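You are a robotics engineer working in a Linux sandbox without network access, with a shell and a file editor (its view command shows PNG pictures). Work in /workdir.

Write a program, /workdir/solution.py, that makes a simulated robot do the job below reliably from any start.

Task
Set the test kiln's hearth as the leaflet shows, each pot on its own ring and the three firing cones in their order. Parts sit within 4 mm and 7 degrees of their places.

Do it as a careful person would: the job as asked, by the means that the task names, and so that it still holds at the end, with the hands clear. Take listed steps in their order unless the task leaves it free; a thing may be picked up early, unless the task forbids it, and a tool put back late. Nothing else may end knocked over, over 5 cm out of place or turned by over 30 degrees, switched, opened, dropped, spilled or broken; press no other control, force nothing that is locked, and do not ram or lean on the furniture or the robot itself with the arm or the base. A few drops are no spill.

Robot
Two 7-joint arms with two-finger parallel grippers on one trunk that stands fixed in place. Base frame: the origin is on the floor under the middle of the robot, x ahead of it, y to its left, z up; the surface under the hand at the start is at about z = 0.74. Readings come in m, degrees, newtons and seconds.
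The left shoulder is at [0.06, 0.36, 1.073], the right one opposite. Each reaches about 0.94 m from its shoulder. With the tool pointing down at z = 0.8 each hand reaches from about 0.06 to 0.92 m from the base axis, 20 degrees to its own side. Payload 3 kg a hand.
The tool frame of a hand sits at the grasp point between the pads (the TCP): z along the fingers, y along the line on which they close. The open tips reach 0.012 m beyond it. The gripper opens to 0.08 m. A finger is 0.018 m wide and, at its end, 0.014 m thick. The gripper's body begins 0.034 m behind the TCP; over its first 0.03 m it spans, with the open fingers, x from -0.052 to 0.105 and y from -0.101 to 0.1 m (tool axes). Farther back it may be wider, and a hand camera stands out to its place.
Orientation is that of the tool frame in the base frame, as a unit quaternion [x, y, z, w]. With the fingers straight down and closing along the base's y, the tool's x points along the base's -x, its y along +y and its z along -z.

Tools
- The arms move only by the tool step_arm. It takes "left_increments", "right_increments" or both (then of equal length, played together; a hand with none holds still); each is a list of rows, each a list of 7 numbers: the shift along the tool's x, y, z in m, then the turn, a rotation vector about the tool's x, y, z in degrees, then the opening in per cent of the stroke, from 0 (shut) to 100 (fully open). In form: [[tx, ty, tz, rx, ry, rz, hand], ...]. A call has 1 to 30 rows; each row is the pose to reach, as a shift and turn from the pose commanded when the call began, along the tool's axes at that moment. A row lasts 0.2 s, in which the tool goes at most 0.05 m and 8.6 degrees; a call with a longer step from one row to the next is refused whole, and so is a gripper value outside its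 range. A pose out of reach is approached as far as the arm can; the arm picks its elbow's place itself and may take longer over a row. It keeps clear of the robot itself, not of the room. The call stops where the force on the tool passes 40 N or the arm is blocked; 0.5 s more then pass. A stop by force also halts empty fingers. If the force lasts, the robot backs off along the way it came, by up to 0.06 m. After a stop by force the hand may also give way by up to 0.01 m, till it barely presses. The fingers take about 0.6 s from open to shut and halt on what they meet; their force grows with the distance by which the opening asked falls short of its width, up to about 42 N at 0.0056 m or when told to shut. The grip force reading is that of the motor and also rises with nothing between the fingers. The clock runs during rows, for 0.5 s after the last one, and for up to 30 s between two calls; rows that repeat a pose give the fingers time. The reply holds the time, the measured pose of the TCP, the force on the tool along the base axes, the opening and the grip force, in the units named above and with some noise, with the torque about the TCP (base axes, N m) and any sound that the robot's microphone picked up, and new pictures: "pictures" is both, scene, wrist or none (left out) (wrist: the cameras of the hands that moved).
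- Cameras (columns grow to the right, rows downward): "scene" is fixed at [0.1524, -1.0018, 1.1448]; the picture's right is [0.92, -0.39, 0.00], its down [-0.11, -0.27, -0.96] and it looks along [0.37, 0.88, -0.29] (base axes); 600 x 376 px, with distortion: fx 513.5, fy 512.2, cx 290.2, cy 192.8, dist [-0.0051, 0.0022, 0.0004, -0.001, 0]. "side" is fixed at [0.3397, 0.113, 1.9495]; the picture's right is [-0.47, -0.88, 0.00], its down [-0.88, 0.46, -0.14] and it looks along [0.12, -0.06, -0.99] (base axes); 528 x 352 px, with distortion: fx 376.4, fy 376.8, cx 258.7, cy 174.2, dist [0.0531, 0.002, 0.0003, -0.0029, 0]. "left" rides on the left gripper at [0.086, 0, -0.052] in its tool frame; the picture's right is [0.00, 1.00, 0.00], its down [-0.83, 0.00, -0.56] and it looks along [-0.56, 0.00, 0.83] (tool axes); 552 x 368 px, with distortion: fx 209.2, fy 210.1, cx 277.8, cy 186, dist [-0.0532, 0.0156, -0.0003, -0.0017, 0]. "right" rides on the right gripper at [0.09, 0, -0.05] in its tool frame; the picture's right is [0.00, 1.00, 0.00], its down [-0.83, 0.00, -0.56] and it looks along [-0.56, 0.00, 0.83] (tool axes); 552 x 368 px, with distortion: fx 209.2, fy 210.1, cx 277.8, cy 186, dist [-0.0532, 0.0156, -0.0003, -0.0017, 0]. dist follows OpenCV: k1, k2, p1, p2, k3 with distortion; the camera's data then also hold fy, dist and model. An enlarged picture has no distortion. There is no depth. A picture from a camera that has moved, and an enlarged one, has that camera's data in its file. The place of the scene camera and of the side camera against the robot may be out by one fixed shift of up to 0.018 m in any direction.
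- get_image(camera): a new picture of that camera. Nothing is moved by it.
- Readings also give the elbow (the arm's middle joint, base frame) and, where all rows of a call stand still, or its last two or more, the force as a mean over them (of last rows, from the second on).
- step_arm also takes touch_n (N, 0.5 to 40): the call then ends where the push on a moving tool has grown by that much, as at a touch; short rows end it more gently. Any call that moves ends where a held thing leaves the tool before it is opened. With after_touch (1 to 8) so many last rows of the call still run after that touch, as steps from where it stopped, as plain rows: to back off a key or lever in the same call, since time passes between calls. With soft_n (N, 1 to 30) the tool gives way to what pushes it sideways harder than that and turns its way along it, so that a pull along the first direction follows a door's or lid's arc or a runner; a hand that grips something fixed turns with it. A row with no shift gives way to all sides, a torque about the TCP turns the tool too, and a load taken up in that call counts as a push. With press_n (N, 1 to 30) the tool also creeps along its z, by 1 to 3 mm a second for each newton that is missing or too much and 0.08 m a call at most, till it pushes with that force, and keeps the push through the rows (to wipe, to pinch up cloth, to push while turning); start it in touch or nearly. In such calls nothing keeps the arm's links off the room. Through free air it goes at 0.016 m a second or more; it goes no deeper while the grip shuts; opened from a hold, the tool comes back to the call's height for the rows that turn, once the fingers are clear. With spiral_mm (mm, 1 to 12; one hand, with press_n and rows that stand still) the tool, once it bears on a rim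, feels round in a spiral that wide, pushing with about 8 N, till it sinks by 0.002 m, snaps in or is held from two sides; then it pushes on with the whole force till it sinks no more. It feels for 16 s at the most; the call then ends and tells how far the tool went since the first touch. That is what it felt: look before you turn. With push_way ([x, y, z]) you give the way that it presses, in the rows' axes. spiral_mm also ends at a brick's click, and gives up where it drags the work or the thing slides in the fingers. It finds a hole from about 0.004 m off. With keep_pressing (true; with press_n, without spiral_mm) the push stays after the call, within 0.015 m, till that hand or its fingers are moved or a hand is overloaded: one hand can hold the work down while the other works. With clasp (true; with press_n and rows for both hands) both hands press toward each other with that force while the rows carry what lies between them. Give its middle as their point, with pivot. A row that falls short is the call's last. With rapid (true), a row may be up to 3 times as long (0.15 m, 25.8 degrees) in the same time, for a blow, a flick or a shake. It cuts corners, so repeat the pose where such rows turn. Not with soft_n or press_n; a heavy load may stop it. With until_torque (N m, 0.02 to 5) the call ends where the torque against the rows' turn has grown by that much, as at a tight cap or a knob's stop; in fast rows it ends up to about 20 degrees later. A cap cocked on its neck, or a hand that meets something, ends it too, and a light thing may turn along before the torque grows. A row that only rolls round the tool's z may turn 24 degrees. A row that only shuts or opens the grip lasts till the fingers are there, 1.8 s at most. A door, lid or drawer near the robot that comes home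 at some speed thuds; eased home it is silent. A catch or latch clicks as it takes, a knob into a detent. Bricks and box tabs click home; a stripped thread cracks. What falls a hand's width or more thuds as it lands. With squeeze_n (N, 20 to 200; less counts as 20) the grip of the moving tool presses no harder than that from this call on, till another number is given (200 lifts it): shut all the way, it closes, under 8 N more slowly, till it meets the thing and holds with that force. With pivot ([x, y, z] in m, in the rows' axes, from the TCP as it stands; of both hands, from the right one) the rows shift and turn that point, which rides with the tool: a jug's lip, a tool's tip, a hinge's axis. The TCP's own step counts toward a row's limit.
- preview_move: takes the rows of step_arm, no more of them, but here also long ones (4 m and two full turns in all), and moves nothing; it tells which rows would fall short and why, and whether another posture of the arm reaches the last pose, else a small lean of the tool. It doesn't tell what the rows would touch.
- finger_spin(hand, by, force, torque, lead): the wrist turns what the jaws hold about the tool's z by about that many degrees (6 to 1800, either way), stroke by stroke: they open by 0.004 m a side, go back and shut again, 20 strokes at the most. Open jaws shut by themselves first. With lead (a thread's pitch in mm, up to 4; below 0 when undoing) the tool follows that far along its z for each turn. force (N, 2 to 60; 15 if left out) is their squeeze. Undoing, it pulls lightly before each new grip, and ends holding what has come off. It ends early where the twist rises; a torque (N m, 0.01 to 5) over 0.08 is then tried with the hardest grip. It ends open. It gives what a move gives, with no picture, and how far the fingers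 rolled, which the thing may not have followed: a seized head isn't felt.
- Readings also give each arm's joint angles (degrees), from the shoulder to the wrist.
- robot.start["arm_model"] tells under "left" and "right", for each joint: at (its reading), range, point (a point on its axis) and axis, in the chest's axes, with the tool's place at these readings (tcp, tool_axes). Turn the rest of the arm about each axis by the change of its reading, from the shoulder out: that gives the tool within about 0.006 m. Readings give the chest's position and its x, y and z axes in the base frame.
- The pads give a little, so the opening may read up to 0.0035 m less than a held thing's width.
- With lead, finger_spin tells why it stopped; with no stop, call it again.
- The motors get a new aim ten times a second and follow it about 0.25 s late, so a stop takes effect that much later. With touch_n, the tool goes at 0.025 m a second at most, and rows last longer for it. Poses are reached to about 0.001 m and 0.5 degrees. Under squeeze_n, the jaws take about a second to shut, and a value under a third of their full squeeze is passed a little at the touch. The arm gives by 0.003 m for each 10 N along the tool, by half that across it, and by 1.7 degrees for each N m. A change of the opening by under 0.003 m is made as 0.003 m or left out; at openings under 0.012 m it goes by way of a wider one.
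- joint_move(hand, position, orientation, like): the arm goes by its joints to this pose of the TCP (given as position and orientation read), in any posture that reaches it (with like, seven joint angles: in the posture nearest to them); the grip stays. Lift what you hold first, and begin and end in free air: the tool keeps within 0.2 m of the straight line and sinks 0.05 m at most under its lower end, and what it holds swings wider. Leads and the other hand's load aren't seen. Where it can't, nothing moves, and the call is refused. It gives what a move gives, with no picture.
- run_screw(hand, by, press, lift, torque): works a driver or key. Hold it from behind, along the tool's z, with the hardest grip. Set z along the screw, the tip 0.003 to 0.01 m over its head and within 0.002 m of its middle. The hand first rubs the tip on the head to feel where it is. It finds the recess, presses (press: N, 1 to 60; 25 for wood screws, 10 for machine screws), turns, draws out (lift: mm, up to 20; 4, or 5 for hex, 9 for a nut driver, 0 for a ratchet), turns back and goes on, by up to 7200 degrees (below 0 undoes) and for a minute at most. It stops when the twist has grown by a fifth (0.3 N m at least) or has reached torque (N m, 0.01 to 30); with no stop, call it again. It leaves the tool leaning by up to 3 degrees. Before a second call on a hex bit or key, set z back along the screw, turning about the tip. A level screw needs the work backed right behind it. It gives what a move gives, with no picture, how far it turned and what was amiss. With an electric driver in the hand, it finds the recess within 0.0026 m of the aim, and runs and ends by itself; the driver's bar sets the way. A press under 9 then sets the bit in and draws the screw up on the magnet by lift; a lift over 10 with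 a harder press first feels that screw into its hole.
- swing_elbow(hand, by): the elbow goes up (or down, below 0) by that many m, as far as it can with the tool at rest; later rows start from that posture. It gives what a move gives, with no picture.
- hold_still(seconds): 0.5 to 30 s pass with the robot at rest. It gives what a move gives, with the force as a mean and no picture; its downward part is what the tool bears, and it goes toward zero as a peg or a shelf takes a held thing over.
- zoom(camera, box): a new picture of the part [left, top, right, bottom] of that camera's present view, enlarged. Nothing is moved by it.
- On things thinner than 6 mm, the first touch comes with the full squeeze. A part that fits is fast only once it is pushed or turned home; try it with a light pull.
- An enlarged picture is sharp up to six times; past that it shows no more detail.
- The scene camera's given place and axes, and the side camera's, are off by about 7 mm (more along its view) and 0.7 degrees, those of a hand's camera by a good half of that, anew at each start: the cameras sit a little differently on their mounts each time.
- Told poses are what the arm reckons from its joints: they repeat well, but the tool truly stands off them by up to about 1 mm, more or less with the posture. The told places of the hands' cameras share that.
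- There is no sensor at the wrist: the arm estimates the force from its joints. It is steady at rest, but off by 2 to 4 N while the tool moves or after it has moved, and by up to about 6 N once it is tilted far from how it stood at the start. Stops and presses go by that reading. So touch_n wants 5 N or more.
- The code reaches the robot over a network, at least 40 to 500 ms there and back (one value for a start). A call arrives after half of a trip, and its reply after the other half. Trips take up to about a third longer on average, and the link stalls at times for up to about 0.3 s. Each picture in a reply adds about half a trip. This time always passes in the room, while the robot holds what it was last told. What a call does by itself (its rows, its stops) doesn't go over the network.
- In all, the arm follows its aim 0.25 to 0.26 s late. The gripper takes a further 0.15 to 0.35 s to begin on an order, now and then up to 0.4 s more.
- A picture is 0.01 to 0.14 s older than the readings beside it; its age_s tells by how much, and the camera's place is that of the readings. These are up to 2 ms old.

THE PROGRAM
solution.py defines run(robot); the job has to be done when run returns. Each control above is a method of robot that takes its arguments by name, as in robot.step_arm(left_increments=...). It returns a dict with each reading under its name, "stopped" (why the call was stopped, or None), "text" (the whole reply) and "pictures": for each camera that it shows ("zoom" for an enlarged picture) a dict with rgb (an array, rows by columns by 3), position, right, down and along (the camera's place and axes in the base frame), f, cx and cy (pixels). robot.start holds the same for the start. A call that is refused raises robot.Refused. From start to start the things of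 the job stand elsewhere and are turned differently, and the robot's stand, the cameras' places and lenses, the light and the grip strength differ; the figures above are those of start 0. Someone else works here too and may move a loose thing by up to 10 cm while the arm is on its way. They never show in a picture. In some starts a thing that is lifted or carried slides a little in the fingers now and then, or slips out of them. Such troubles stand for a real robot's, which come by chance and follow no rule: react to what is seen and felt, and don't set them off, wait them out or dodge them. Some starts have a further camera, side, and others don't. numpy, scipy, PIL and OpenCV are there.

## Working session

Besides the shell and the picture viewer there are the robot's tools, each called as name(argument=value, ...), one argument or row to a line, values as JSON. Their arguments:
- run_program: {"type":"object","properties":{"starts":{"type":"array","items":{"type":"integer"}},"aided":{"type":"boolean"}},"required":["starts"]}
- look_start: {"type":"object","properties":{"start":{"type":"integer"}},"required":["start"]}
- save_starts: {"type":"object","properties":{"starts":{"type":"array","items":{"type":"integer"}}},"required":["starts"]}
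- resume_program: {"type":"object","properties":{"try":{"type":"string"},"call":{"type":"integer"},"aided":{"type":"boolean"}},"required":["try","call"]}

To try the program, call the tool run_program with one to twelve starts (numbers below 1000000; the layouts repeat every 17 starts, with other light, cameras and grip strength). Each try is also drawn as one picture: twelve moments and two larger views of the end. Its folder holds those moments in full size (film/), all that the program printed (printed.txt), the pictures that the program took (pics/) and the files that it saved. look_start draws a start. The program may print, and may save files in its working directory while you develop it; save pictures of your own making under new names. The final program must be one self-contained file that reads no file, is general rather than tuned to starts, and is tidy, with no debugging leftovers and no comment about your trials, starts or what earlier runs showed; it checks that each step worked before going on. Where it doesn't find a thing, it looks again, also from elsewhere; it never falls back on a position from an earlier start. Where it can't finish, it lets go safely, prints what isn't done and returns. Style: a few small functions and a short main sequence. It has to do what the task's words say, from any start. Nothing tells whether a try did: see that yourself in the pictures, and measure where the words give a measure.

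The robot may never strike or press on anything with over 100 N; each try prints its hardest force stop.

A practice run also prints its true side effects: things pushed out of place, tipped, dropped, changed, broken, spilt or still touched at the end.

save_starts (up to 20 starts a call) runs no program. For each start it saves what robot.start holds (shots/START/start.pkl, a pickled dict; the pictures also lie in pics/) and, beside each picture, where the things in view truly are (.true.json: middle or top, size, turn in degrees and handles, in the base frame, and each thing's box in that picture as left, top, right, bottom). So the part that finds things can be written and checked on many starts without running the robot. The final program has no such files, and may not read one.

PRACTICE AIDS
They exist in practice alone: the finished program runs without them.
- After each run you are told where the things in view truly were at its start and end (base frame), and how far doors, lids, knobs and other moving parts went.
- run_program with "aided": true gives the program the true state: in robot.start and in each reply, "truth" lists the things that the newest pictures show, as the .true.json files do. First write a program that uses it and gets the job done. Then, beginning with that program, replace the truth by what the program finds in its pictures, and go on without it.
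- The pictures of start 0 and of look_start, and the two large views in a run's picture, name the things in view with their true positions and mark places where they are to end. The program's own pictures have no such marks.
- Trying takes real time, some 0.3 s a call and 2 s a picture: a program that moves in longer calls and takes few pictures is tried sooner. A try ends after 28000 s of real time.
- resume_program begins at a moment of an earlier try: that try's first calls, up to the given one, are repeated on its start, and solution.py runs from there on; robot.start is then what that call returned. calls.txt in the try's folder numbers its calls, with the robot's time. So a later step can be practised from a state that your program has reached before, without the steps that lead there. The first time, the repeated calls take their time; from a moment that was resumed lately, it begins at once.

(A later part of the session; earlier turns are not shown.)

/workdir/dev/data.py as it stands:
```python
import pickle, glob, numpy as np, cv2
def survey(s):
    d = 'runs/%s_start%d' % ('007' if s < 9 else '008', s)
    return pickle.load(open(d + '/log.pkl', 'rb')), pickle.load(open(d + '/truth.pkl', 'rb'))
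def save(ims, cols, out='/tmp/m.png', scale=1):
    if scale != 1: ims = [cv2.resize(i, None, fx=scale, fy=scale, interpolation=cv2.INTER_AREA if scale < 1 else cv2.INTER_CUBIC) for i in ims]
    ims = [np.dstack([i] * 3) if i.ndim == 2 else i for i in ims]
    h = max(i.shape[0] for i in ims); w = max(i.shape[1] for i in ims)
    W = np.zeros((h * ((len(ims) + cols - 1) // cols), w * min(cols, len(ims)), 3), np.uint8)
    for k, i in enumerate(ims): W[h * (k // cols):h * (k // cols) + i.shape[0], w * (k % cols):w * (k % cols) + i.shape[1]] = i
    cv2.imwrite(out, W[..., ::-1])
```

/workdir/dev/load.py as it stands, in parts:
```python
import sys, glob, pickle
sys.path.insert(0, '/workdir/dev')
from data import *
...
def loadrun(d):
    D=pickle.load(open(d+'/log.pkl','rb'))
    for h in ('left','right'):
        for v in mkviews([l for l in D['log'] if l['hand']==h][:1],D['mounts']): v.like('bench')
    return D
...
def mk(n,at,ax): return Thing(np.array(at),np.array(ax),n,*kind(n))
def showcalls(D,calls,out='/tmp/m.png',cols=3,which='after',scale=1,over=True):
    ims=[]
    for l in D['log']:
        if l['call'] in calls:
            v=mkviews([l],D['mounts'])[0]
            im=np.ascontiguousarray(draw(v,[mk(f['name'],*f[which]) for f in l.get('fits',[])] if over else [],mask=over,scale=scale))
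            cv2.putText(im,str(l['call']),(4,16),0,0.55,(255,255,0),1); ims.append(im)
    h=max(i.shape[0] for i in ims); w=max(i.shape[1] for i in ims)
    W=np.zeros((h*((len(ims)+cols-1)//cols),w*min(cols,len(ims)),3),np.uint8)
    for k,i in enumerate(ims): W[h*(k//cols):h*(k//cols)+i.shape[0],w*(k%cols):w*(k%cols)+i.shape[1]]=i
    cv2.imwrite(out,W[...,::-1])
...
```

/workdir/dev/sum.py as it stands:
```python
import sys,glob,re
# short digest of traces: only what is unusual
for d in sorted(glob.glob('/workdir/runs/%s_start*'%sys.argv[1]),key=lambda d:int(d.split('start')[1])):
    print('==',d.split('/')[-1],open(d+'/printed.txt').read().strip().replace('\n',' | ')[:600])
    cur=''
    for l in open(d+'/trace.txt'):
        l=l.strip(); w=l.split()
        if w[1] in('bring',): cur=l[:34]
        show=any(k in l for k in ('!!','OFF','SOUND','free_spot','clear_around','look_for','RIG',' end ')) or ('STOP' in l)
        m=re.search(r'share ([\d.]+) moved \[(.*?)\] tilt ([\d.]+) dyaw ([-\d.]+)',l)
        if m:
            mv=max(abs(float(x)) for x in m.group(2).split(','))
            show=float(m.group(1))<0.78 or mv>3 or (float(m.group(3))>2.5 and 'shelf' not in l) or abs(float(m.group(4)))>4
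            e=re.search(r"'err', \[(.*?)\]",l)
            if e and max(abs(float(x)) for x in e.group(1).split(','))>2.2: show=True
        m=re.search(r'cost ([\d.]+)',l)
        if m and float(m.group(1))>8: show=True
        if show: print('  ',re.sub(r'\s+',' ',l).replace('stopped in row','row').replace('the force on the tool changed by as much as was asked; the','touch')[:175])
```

```bash
cd /workdir && python3 dev/sum.py 023 | grep -v "^==.*xx" | cut -c1-150 | sed 's/the commanded.*//' | awk '{print}' | head -230
```

```text
== 023_start2 the short prop was dropped by the rig | the lid was dropped by the rig | the black bottle was dropped by the rig | the green bottle was 
   47 free_spot short prop
   47 -> free_spot [0.555 0.39 0.74 ] tilt 0
   58 RIG drop short prop 20
   59 look_for short prop
   70 -> look_for short prop middle [0.56 0.441 0.755] tilt 90 err [-0.6, 0.4, -0.5] tilt 90
   71 free_spot short prop
   71 -> free_spot [0.575 0.41 0.74 ] tilt 0
   76 fit short prop share 0.99 moved [0.3, -0.2, 0.0] tilt 90.2 dyaw -0.1 z 0.7547 ('err', [-0.3, 0.3, -0.5], 90, '')
   84 STOP row 9 (left hand): touch c [0.5769, 0.4124, 0.7907] [0.7, 0.5, 4.3] 0.029
   86 look_for short prop
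   97 -> look_for short prop middle [0.573 0.41 0.779] tilt 0 err [-0.8, -0.3, 0.3] tilt 0
   112 STOP row 10 (left hand): touch [0.5551, 0.391, 0.79] [-0.1, 1.3, 2.1] 0.0296
   115 free_spot lid
   115 -> free_spot [ 0.663 -0.63 0.74 ] tilt 0
   117 take right cost 8.1 tips 14 pick [-10. -6. 120.] place -60.0
   127 RIG drop lid 30
   128 look_for lid
   142 -> look_for lid middle [ 0.765 -0.488 0.753] tilt 0 err [-1.2, -0.5, 0.0] tilt 0
   144 clear_around lid
   144 free_spot black bottle
   144 -> free_spot [ 0.604 -0.59 0.74 ] tilt 0
   155 RIG drop black bottle -26
   156 look_for black bottle
   169 -> look_for black bottle middle [ 0.713 -0.544 0.763] tilt 96 err [-1.2, 0.9, 0.4] tilt 90
   171 free_spot black bottle
   171 !! NoWay no way was found to take the black bottle to its place
   171 free_spot black bottle
   171 !! NoWay no way was found to take the black bottle to its place
   171 free_spot black bottle
   171 !! NoWay no way was found to take the black bottle to its place
   171 free_spot black bottle
   171 !! NoWay no way was found to take the black bottle to its place
   171 clear_around black bottle
   171 free_spot green bottle
   171 -> free_spot [ 0.564 -0.61 0.74 ] tilt 0
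   182 RIG drop green bottle 29
   183 look_for green bottle
   195 -> look_for green bottle middle [ 0.587 -0.533 0.775] tilt 56 err [-0.7, -0.3, -0.4] tilt 55
   197 free_spot green bottle
   197 -> free_spot [ 0.584 -0.59 0.74 ] tilt 0
   200 !! Lost the lid has been moved
   200 look_for lid
   211 -> look_for lid middle [ 0.784 -0.47 0.753] tilt 0 err [-0.4, -1.0, 0.0] tilt 0
   213 free_spot green bottle
   213 -> free_spot [ 0.584 -0.59 0.74 ] tilt 0
   218 fit green bottle share 0.99 moved [0.4, 0.9, 0.0] tilt 55.9 dyaw 1.5 z 0.7533 ('err', [-0.7, -0.2, -0.4], 55, 0)
   226 STOP row 10 (right hand): touch [0.5879, -0.5904, 0.7814] [-1.3, 0.2, 0.5] 0.038
   243 STOP row 11 (right hand): touch [0.5653, -0.6104, 0.8148] [0.7, 0.9, 1.5] 0.0183
   247 free_spot black bottle
   247 !! NoWay no way was found to take the black bottle to its place
   247 free_spot black bottle
   247 -> free_spot [ 0.421 -0.386 0.742] tilt 8
   252 fit black bottle share 0.68 moved [2.8, -2.8, 0.0] tilt 96.1 dyaw -3.7 z 0.7675 ('err', [-0.1, -0.2, 0.4], 90, -26)
   256 !! Lost the black bottle was missed by the fingers
   256 look_for black bottle
   269 -> look_for black bottle middle [ 0.714 -0.545 0.761] tilt 91 err [-1.5, -0.1, -2.3] tilt 90
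   271 free_spot black bottle
   271 -> free_spot [ 0.704 -0.61 0.74 ] tilt 0
   276 fit black bottle share 0.64 moved [3.7, -2.0, 0.0] tilt 91.4 dyaw -4.0 z 0.7616 ('err', [0.3, -0.3, -2.3], 90, -17)
   280 !! Lost the black bottle was missed by the fingers
   280 look_for black bottle
   292 -> look_for black bottle middle [ 0.714 -0.545 0.762] tilt 95 err [-0.9, 1.0, -1.1] tilt 90
   294 free_spot black bottle
   294 !! NoWay no way was found to take the black bottle to its place
   294 free_spot black bottle
   294 -> free_spot [0.44 0.187 0.742] tilt 8
   295 preview: right hand would fall short: row 5, 6 (row 5: joint 5 at its end (1 is at the shoulder); short by 0.051 m and 51.0 degrees; another po
   296 preview: right hand would fall short: row 5, 6 (row 5: joint 5 at its end (1 is at the shoulder); short by 0.051 m and 51.0 degrees; another po
   296 free_spot black bottle
   296 -> free_spot [ 0.447 -0.461 0.744] tilt 15
   301 fit black bottle share 0.74 moved [2.3, -0.8, 0.0] tilt 95.1 dyaw -2.5 z 0.7653 ('err', [0.1, 1.4, -1.1], 90, 44)
   305 !! Lost the black bottle was missed by the fingers
   305 look_for black bottle
   317 -> look_for black bottle middle [ 0.716 -0.546 0.764] tilt 97 err [0.5, -0.4, 0.6] tilt 90
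   319 free_spot black bottle
   319 !! NoWay no way was found to take the black bottle to its place
   319 free_spot black bottle
   319 !! NoWay no way was found to take the black bottle to its place
   319 free_spot black bottle
   319 !! NoWay no way was found to take the black bottle to its place
   319 free_spot black bottle
   319 -> free_spot [ 0.424 -0.555 0.758] tilt 88
   324 fit black bottle share 0.62 moved [-0.2, -0.1, 0.0] tilt 97.0 dyaw -0.4 z 0.7683 ('err', [0.1, -0.4, 0.6], 90, 15)
   324 !! Lost the black bottle is not where it was
   324 look_for black bottle
   335 -> look_for black bottle middle [ 0.714 -0.546 0.761] tilt 92 err [-1.0, 0.5, -1.9] tilt 90
   337 free_spot black bottle
   337 -> free_spot [ 0.704 -0.61 0.74 ] tilt 0
   342 fit black bottle share 0.65 moved [2.8, -1.0, 0.0] tilt 91.7 dyaw -2.7 z 0.7622 ('err', [0.5, 0.7, -1.9], 90, -14)
   346 !! Lost the black bottle was missed by the fingers
   346 look_for black bottle
   358 -> look_for black bottle middle [ 0.716 -0.547 0.764] tilt 100 err [-0.1, -0.6, 1.1] tilt 90
   360 free_spot black bottle
   360 !! NoWay no way was found to take the black bottle to its place
   360 free_spot black bottle
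   360 !! NoWay no way was found to take the black bottle to its place
   360 free_spot black bottle
   360 !! NoWay no way was found to take the black bottle to its place
   360 free_spot black bottle
   360 -> free_spot [ 0.424 -0.555 0.758] tilt 88
   365 fit black bottle share 0.59 moved [-4.9, 3.4, 0.0] tilt 99.6 dyaw 4.8 z 0.7704 ('err', [-2.7, 0.6, 1.1], 90, 23)
   365 !! Lost the black bottle is not where it was
   365 look_for black bottle
   376 -> look_for black bottle middle [ 0.716 -0.547 0.764] tilt 98 err [-0.1, -0.7, 0.8] tilt 90
   376 !! Trouble the black bottle would not sit in its place
   376 !! Trouble the black bottle would not sit in its place
   376 !! Trouble the black bottle would not sit in its place
   378 end elbow y 0.405 hearth [ 0.63441038 -0.04999525 0.74000868] cpu 225 real 790
== 023_start4 the tall prop was dropped by the rig | Stopped because no way was found to take the tall prop to its place. Not set: tall prop, tall pro
   58 RIG drop tall prop -29
   59 look_for tall prop
   71 -> look_for tall prop middle [0.761 0.104 0.756] tilt 90 err [-0.3, 0.4, 0.6] tilt 90
   74 free_spot tall prop
   74 !! NoWay no way was found to take the tall prop to its place
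   74 free_spot tall prop
   74 !! NoWay no way was found to take the tall prop to its place
   74 free_spot tall prop
   74 !! NoWay no way was found to take the tall prop to its place
   74 free_spot tall prop
   74 !! NoWay no way was found to take the tall prop to its place
   74 clear_around tall prop
   74 !! NoWay no way was found to take the tall prop to its place
   74 end elbow y 0.4 hearth [6.34385676e-01 1.39030958e-04 7.40012635e-01] cpu 46 real 202
== 023_start7 the short prop was dropped by the rig | the short prop was dropped by the rig | the lid was dropped by the rig | the tall prop was dropp
   48 free_spot short prop
   48 -> free_spot [0.653 0.31 0.74 ] tilt 0
   59 RIG drop short prop 20
   60 look_for short prop
   72 -> look_for short prop middle [0.677 0.319 0.779] tilt 0 err [-0.1, 0.3, 0.3] tilt 0
   87 STOP row 11 (left hand): touch [0.6538, 0.309, 0.7909] [0.5, 1.0, -1.5] 0.0297
   90 free_spot short prop
   90 -> free_spot [0.713 0.47 0.74 ] tilt 0
   104 RIG drop short prop 30
   105 look_for short prop
   117 -> look_for short prop middle [0.818 0.434 0.754] tilt 89 err [0.6, -0.4, -0.9] tilt 90
   119 free_spot short prop
   119 !! NoWay no way was found to take the short prop to its place
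   119 free_spot short prop
   119 !! NoWay no way was found to take the short prop to its place
   119 free_spot short prop
   119 !! NoWay no way was found to take the short prop to its place
   119 free_spot short prop
   119 !! NoWay no way was found to take the short prop to its place
   119 clear_around short prop
   119 !! NoWay no way was found to take the short prop to its place
   119 free_spot lid
   119 -> free_spot [ 0.84 -0.43 0.74] tilt 0
   130 RIG drop lid -26
   131 look_for lid
   143 -> look_for lid middle [ 0.892 -0.389 0.753] tilt 3 err [-0.4, -0.0, -0.1] tilt 0
   145 clear_around lid
   145 !! NoWay no way was found to take the lid to its place
   156 RIG drop tall prop 29
   157 look_for tall prop
   169 -> look_for tall prop middle [0.565 0.144 0.754] tilt 90 err [-0.3, 1.2, -0.6] tilt 90
   172 free_spot tall prop
   172 !! NoWay no way was found to take the tall prop to its place
   172 free_spot tall prop
   172 !! NoWay no way was found to take the tall prop to its place
   172 free_spot tall prop
   172 !! NoWay no way was found to take the tall prop to its place
   172 free_spot tall prop
   172 !! NoWay no way was found to take the tall prop to its place
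   172 clear_around tall prop
   172 free_spot cone holder
   172 -> free_spot [0.66 0.49 0.74] tilt 0
   173 take left cost 10.8 tips 10 pick [ 0. -0. -7.] place -0.0
   183 RIG drop cone holder -25
   184 look_for cone holder
   196 -> look_for cone holder middle [0.538 0.179 0.749] tilt 0
   200 take left cost 13.1 tips 10 pick [ -5. -15. -17.] place -0.0
   212 STOP row 11 (left hand): touch [0.6506, 0.492, 0.7647] [-0.7, -1.3, -0.6] 0.077
   218 free_spot tall prop
   218 !! NoWay no way was found to take the tall prop to its place
   218 free_spot tall prop
   218 !! NoWay no way was found to take the tall prop to its place
   218 free_spot tall prop
   218 !! NoWay no way was found to take the tall prop to its place
   218 free_spot tall prop
   218 !! NoWay no way was found to take the tall prop to its place
   218 clear_around tall prop
   218 free_spot short prop
   218 -> free_spot [0.572 0.33 0.74 ] tilt 0
   231 STOP row 10 (left hand): touch [0.5725, 0.3306, 0.8] [-1.3, -0.6, -0.4] 0.029
   236 free_spot tall prop
   236 !! NoWay no way was found to take the tall prop to its place
   236 free_spot tall prop
   236 !! NoWay no way was found to take the tall prop to its place
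   236 free_spot tall prop
   236 !! NoWay no way was found to take the tall prop to its place
   236 free_spot tall prop
   236 -> free_spot [ 0.532 -0.44 0.755] tilt 88
   241 fit tall prop share 0.22 moved [14.5, -0.1, 0.0] tilt 89.8 dyaw 9.7 z 0.7542 ('err', [-39.8, 10.9, -0.6], 90, '')
   241 !! Lost the tall prop is not where it was
   241 look_for tall prop
   252 -> look_for tall prop middle [0.61 0.135 0.755] tilt 90 err [-0.2, 0.5, -0.4] tilt 90
   255 free_spot tall prop
   255 !! NoWay no way was found to take the tall prop to its place
   255 free_spot tall prop
   255 !! NoWay no way was found to take the tall prop to its place
   255 free_spot tall prop
   255 !! NoWay no way was found to take the tall prop to its place
   255 free_spot tall prop
   255 !! NoWay no way was found to take the tall prop to its place
   255 clear_around tall prop
   255 free_spot tall prop
   255 -> free_spot [0.552 0.27 0.74 ] tilt 0
   268 STOP row 10 (left hand): touch [0.553, 0.2704, 0.8193] [-2.2, -1.7, -1.1] 0.0295
   272 free_spot tall prop
   272 !! NoWay no way was found to take the tall prop to its place
   272 free_spot tall prop
   272 !! NoWay no way was found to take the tall prop to its place
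   272 free_spot tall prop
   272 !! NoWay no way was found to take the tall prop to its place
   272 free_spot tall prop
   272 !! NoWay no way was found to take the tall prop to its place
   272 clear_around tall prop
   272 !! NoWay no way was found to take the tall prop to its place
   272 end elbow y 0.461 hearth [0.73456809 0.05035222 0.74001363] cpu 228 real 656
== 023_start10 the cone holder was dropped by the rig | the tall prop was dropped by the rig | the tall prop was dropped by the rig | the tall prop wa
   46 free_spot cone holder
   46 -> free_spot [0.492 0.25 0.74 ] tilt 0
   57 RIG drop cone holder 20
   58 look_for cone holder
   71 -> look_for cone holder middle [0.537 0.269 0.756] tilt 105
   73 free_spot cone holder
   73 !! NoWay no way was found to take the cone holder to its place
   73 free_spot cone holder
   73 !! NoWay no way was found to take the cone holder to its place
```

```bash
cd /workdir && python3 dev/sum.py 023 | sed -n '/023_start10/,$p' | grep -v "NoWay\|free_spot [a-z ]*$" | cut -c1-150 | sed 's/the commanded.*//'; cat > dev/why.py <<'E'
import sys; sys.path.insert(0,'/workdir/dev')
from load import *
ims=[]
for spec in sys.argv[1:]:
    run,call=spec.split(':'); D=loadrun('/workdir/runs/'+run)
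    l=[l for l in D['log'] if l['call']<=int(call)][-2]
    ims.append(np.ascontiguousarray(l['pic']['rgb'][::-1,::-1,::-1])); cv2.putText(ims[-1],spec,(4,16),0,0.55,(0,255,255),1)
ims=[cv2.resize(i,(552,368)) for i in ims]; ims+=[0*ims[0]]*(-len(ims)%3)
cv2.imwrite('/tmp/m.png',np.vstack([np.hstack(ims[i:i+3]) for i in range(0,len(ims),3)]))
E
python3 dev/why.py 023_start2:169 023_start4:71 023_start7:117 023_start7:252 023_start10:71 023_start10:247 023_start13:148 023_start15:150
```

```text
== 023_start10 the cone holder was dropped by the rig | the tall prop was dropped by the rig | the tall prop was dropped by the rig | the tall prop wa
   46 -> free_spot [0.492 0.25 0.74 ] tilt 0
   57 RIG drop cone holder 20
   58 look_for cone holder
   71 -> look_for cone holder middle [0.537 0.269 0.756] tilt 105
   73 clear_around cone holder
   73 -> free_spot [0.525 0.45 0.74 ] tilt 0
   84 RIG drop tall prop 30
   85 look_for tall prop
   97 -> look_for tall prop middle [0.541 0.35 0.755] tilt 89 err [1.0, 0.1, -0.3] tilt 90
   98 -> free_spot [0.414 0.549 0.755] tilt 88
   103 fit tall prop share 0.92 moved [-0.6, 0.1, 0.0] tilt 89.3 dyaw 0.3 z 0.7540 ('err', [0.6, 0.3, -0.3], 90, '')
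   110 STOP row 13 (left hand): touch [0.4763, 0.5749, 0.76] [-2.0, 0.6, -1.8] 0.0291
   112 look_for tall prop
   123 -> look_for tall prop middle [0.466 0.567 0.755] tilt 90 err [0.9, -0.1, -0.2] tilt 90
   125 -> free_spot [0.425 0.55 0.74 ] tilt 0
   131 fit tall prop share 0.99 moved [-0.4, 0.6, 0.0] tilt 90.1 dyaw 0.0 z 0.7549 ('err', [0.4, 0.5, -0.2], 90, '')
   139 STOP row 9 (left hand): touch c [0.4294, 0.5503, 0.8108] [1.6, 1.0, 3.1] 0.029
   141 look_for tall prop
   152 -> look_for tall prop middle [0.425 0.55 0.793] tilt 0 err [1.1, 0.3, 0.3] tilt 0
   167 STOP row 10 (left hand): touch [0.5254, 0.4491, 0.8183] [-0.3, 0.6, 1.2] 0.0298
   171 clear_around cone holder
   171 -> free_spot [0.385 0.37 0.74 ] tilt 0
   182 RIG drop tall prop 16
   183 look_for tall prop
   184 SOUND {'heard': 'thud'}
   214 -> look_for tall prop middle [0.027 0.501 0.783] tilt 143 err [-497.2, 51.3, -9.7] tilt 0
   214 -> free_spot [0.373 0.506 0.755] tilt 88
   215 preview: left hand would fall short: row 2, 3, 4, 5, 6, 7 (row 2: joint 2, 4 at its end (1 is at the shoulder); short by 0.145 m and 52.0 degre
   217 preview: left hand would fall short: row 2, 3, 4, 5, 6, 7 (row 2: joint 2, 4 at its end (1 is at the shoulder); short by 0.149 m and 54.0 degre
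   218 preview: left hand would fall short: row 2, 3, 4, 5, 6, 7 (row 2: joint 2, 4 at its end (1 is at the shoulder); short by 0.145 m and 52.0 degre
   220 preview: left hand would fall short: row 2, 3, 4, 5, 6, 7 (row 2: joint 2, 4 at its end (1 is at the shoulder); short by 0.149 m and 54.0 degre
   220 clear_around tall prop
   231 RIG drop tall prop 27
   232 look_for tall prop
   244 -> look_for tall prop middle [0.417 0.035 0.753] tilt 89 err [0.3, 0.6, -1.8] tilt 90
   247 clear_around tall prop
   247 end elbow y 0.4569 hearth [0.58571411 0.04977276 0.74001025] cpu 661 real 1105
== 023_start13 the jar was dropped by the rig | the tall prop was dropped by the rig | Stopped because no way was found to take the tall prop to its p
   47 -> free_spot [ 0.714 -0.621 0.74 ] tilt 0
   58 RIG drop jar 20
   59 look_for jar
   91 -> look_for jar middle [ 0.63 -0.718 0.76 ] tilt 83 err [-0.1, -1.5, -1.6] tilt 83
   91 clear_around jar
   102 RIG drop tall prop 30
   103 look_for tall prop
   116 -> look_for tall prop middle [0.552 0.102 0.754] tilt 90 err [0.8, -0.1, -0.9] tilt 90
   119 -> free_spot [ 0.742 -0.654 0.755] tilt 88
   124 fit tall prop share 0.88 moved [0.6, -0.0, 0.0] tilt 89.7 dyaw 0.1 z 0.7538 ('err', [1.4, -0.1, -0.9], 90, '')
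   132 STOP row 12 (right hand): touch [0.7446, -0.5867, 0.7578] [-0.9, 1.9, -1.3] 0.0292
   134 look_for tall prop
   146 -> look_for tall prop middle [ 0.747 -0.601 0.753] tilt 89 err [0.4, -0.8, -1.9] tilt 90
   148 clear_around tall prop
   148 end elbow y 0.3749 hearth [ 0.6856126 -0.10057286 0.73999981] cpu 265 real 596
== 023_start15 the tall prop was dropped by the rig | the tall prop was dropped by the rig | Stopped because no way was found to take the tall prop to
   58 RIG drop tall prop -29
   59 look_for tall prop
   72 -> look_for tall prop middle [0.773 0.06 0.772] tilt 69 err [-1.2, 0.1, 0.2] tilt 69
   75 -> free_spot [ 0.655 -0.159 0.74 ] tilt 0
   76 preview: left hand would fall short: row 6, 7 (row 6: joint 6 at its end (1 is at the shoulder); short by 0.004 m and 12.0 degrees; another post
   77 preview: left hand would fall short: row 7, 8 (row 7: joint 5, 6 at its end (1 is at the shoulder); short by 0.002 m and 8.0 degrees; another po
   78 take right cost 12.1 tips 58 pick [ 0. -10. 20.] place -0.0
   82 fit tall prop share 1.00 moved [-0.2, 0.3, 0.0] tilt 69.3 dyaw 0.2 z 0.7534 ('err', [-1.3, 0.1, 0.2], 69, '')
   90 STOP row 10 (right hand): touch [0.6516, -0.1587, 0.8146] [2.6, 0.9, 1.2] 0.0294
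   92 look_for tall prop
   104 -> look_for tall prop middle [ 0.654 -0.158 0.793] tilt 0 err [0.6, 0.8, 0.3] tilt 0
   135 RIG drop tall prop -22
   136 look_for tall prop
   149 -> look_for tall prop middle [0.8 0.291 0.756] tilt 89 err [-1.4, 1.0, 0.5] tilt 90
   150 clear_around tall prop
   150 end elbow y 0.396 hearth [6.35133527e-01 5.19014038e-04 7.40012434e-01] cpu 74 real 345
```

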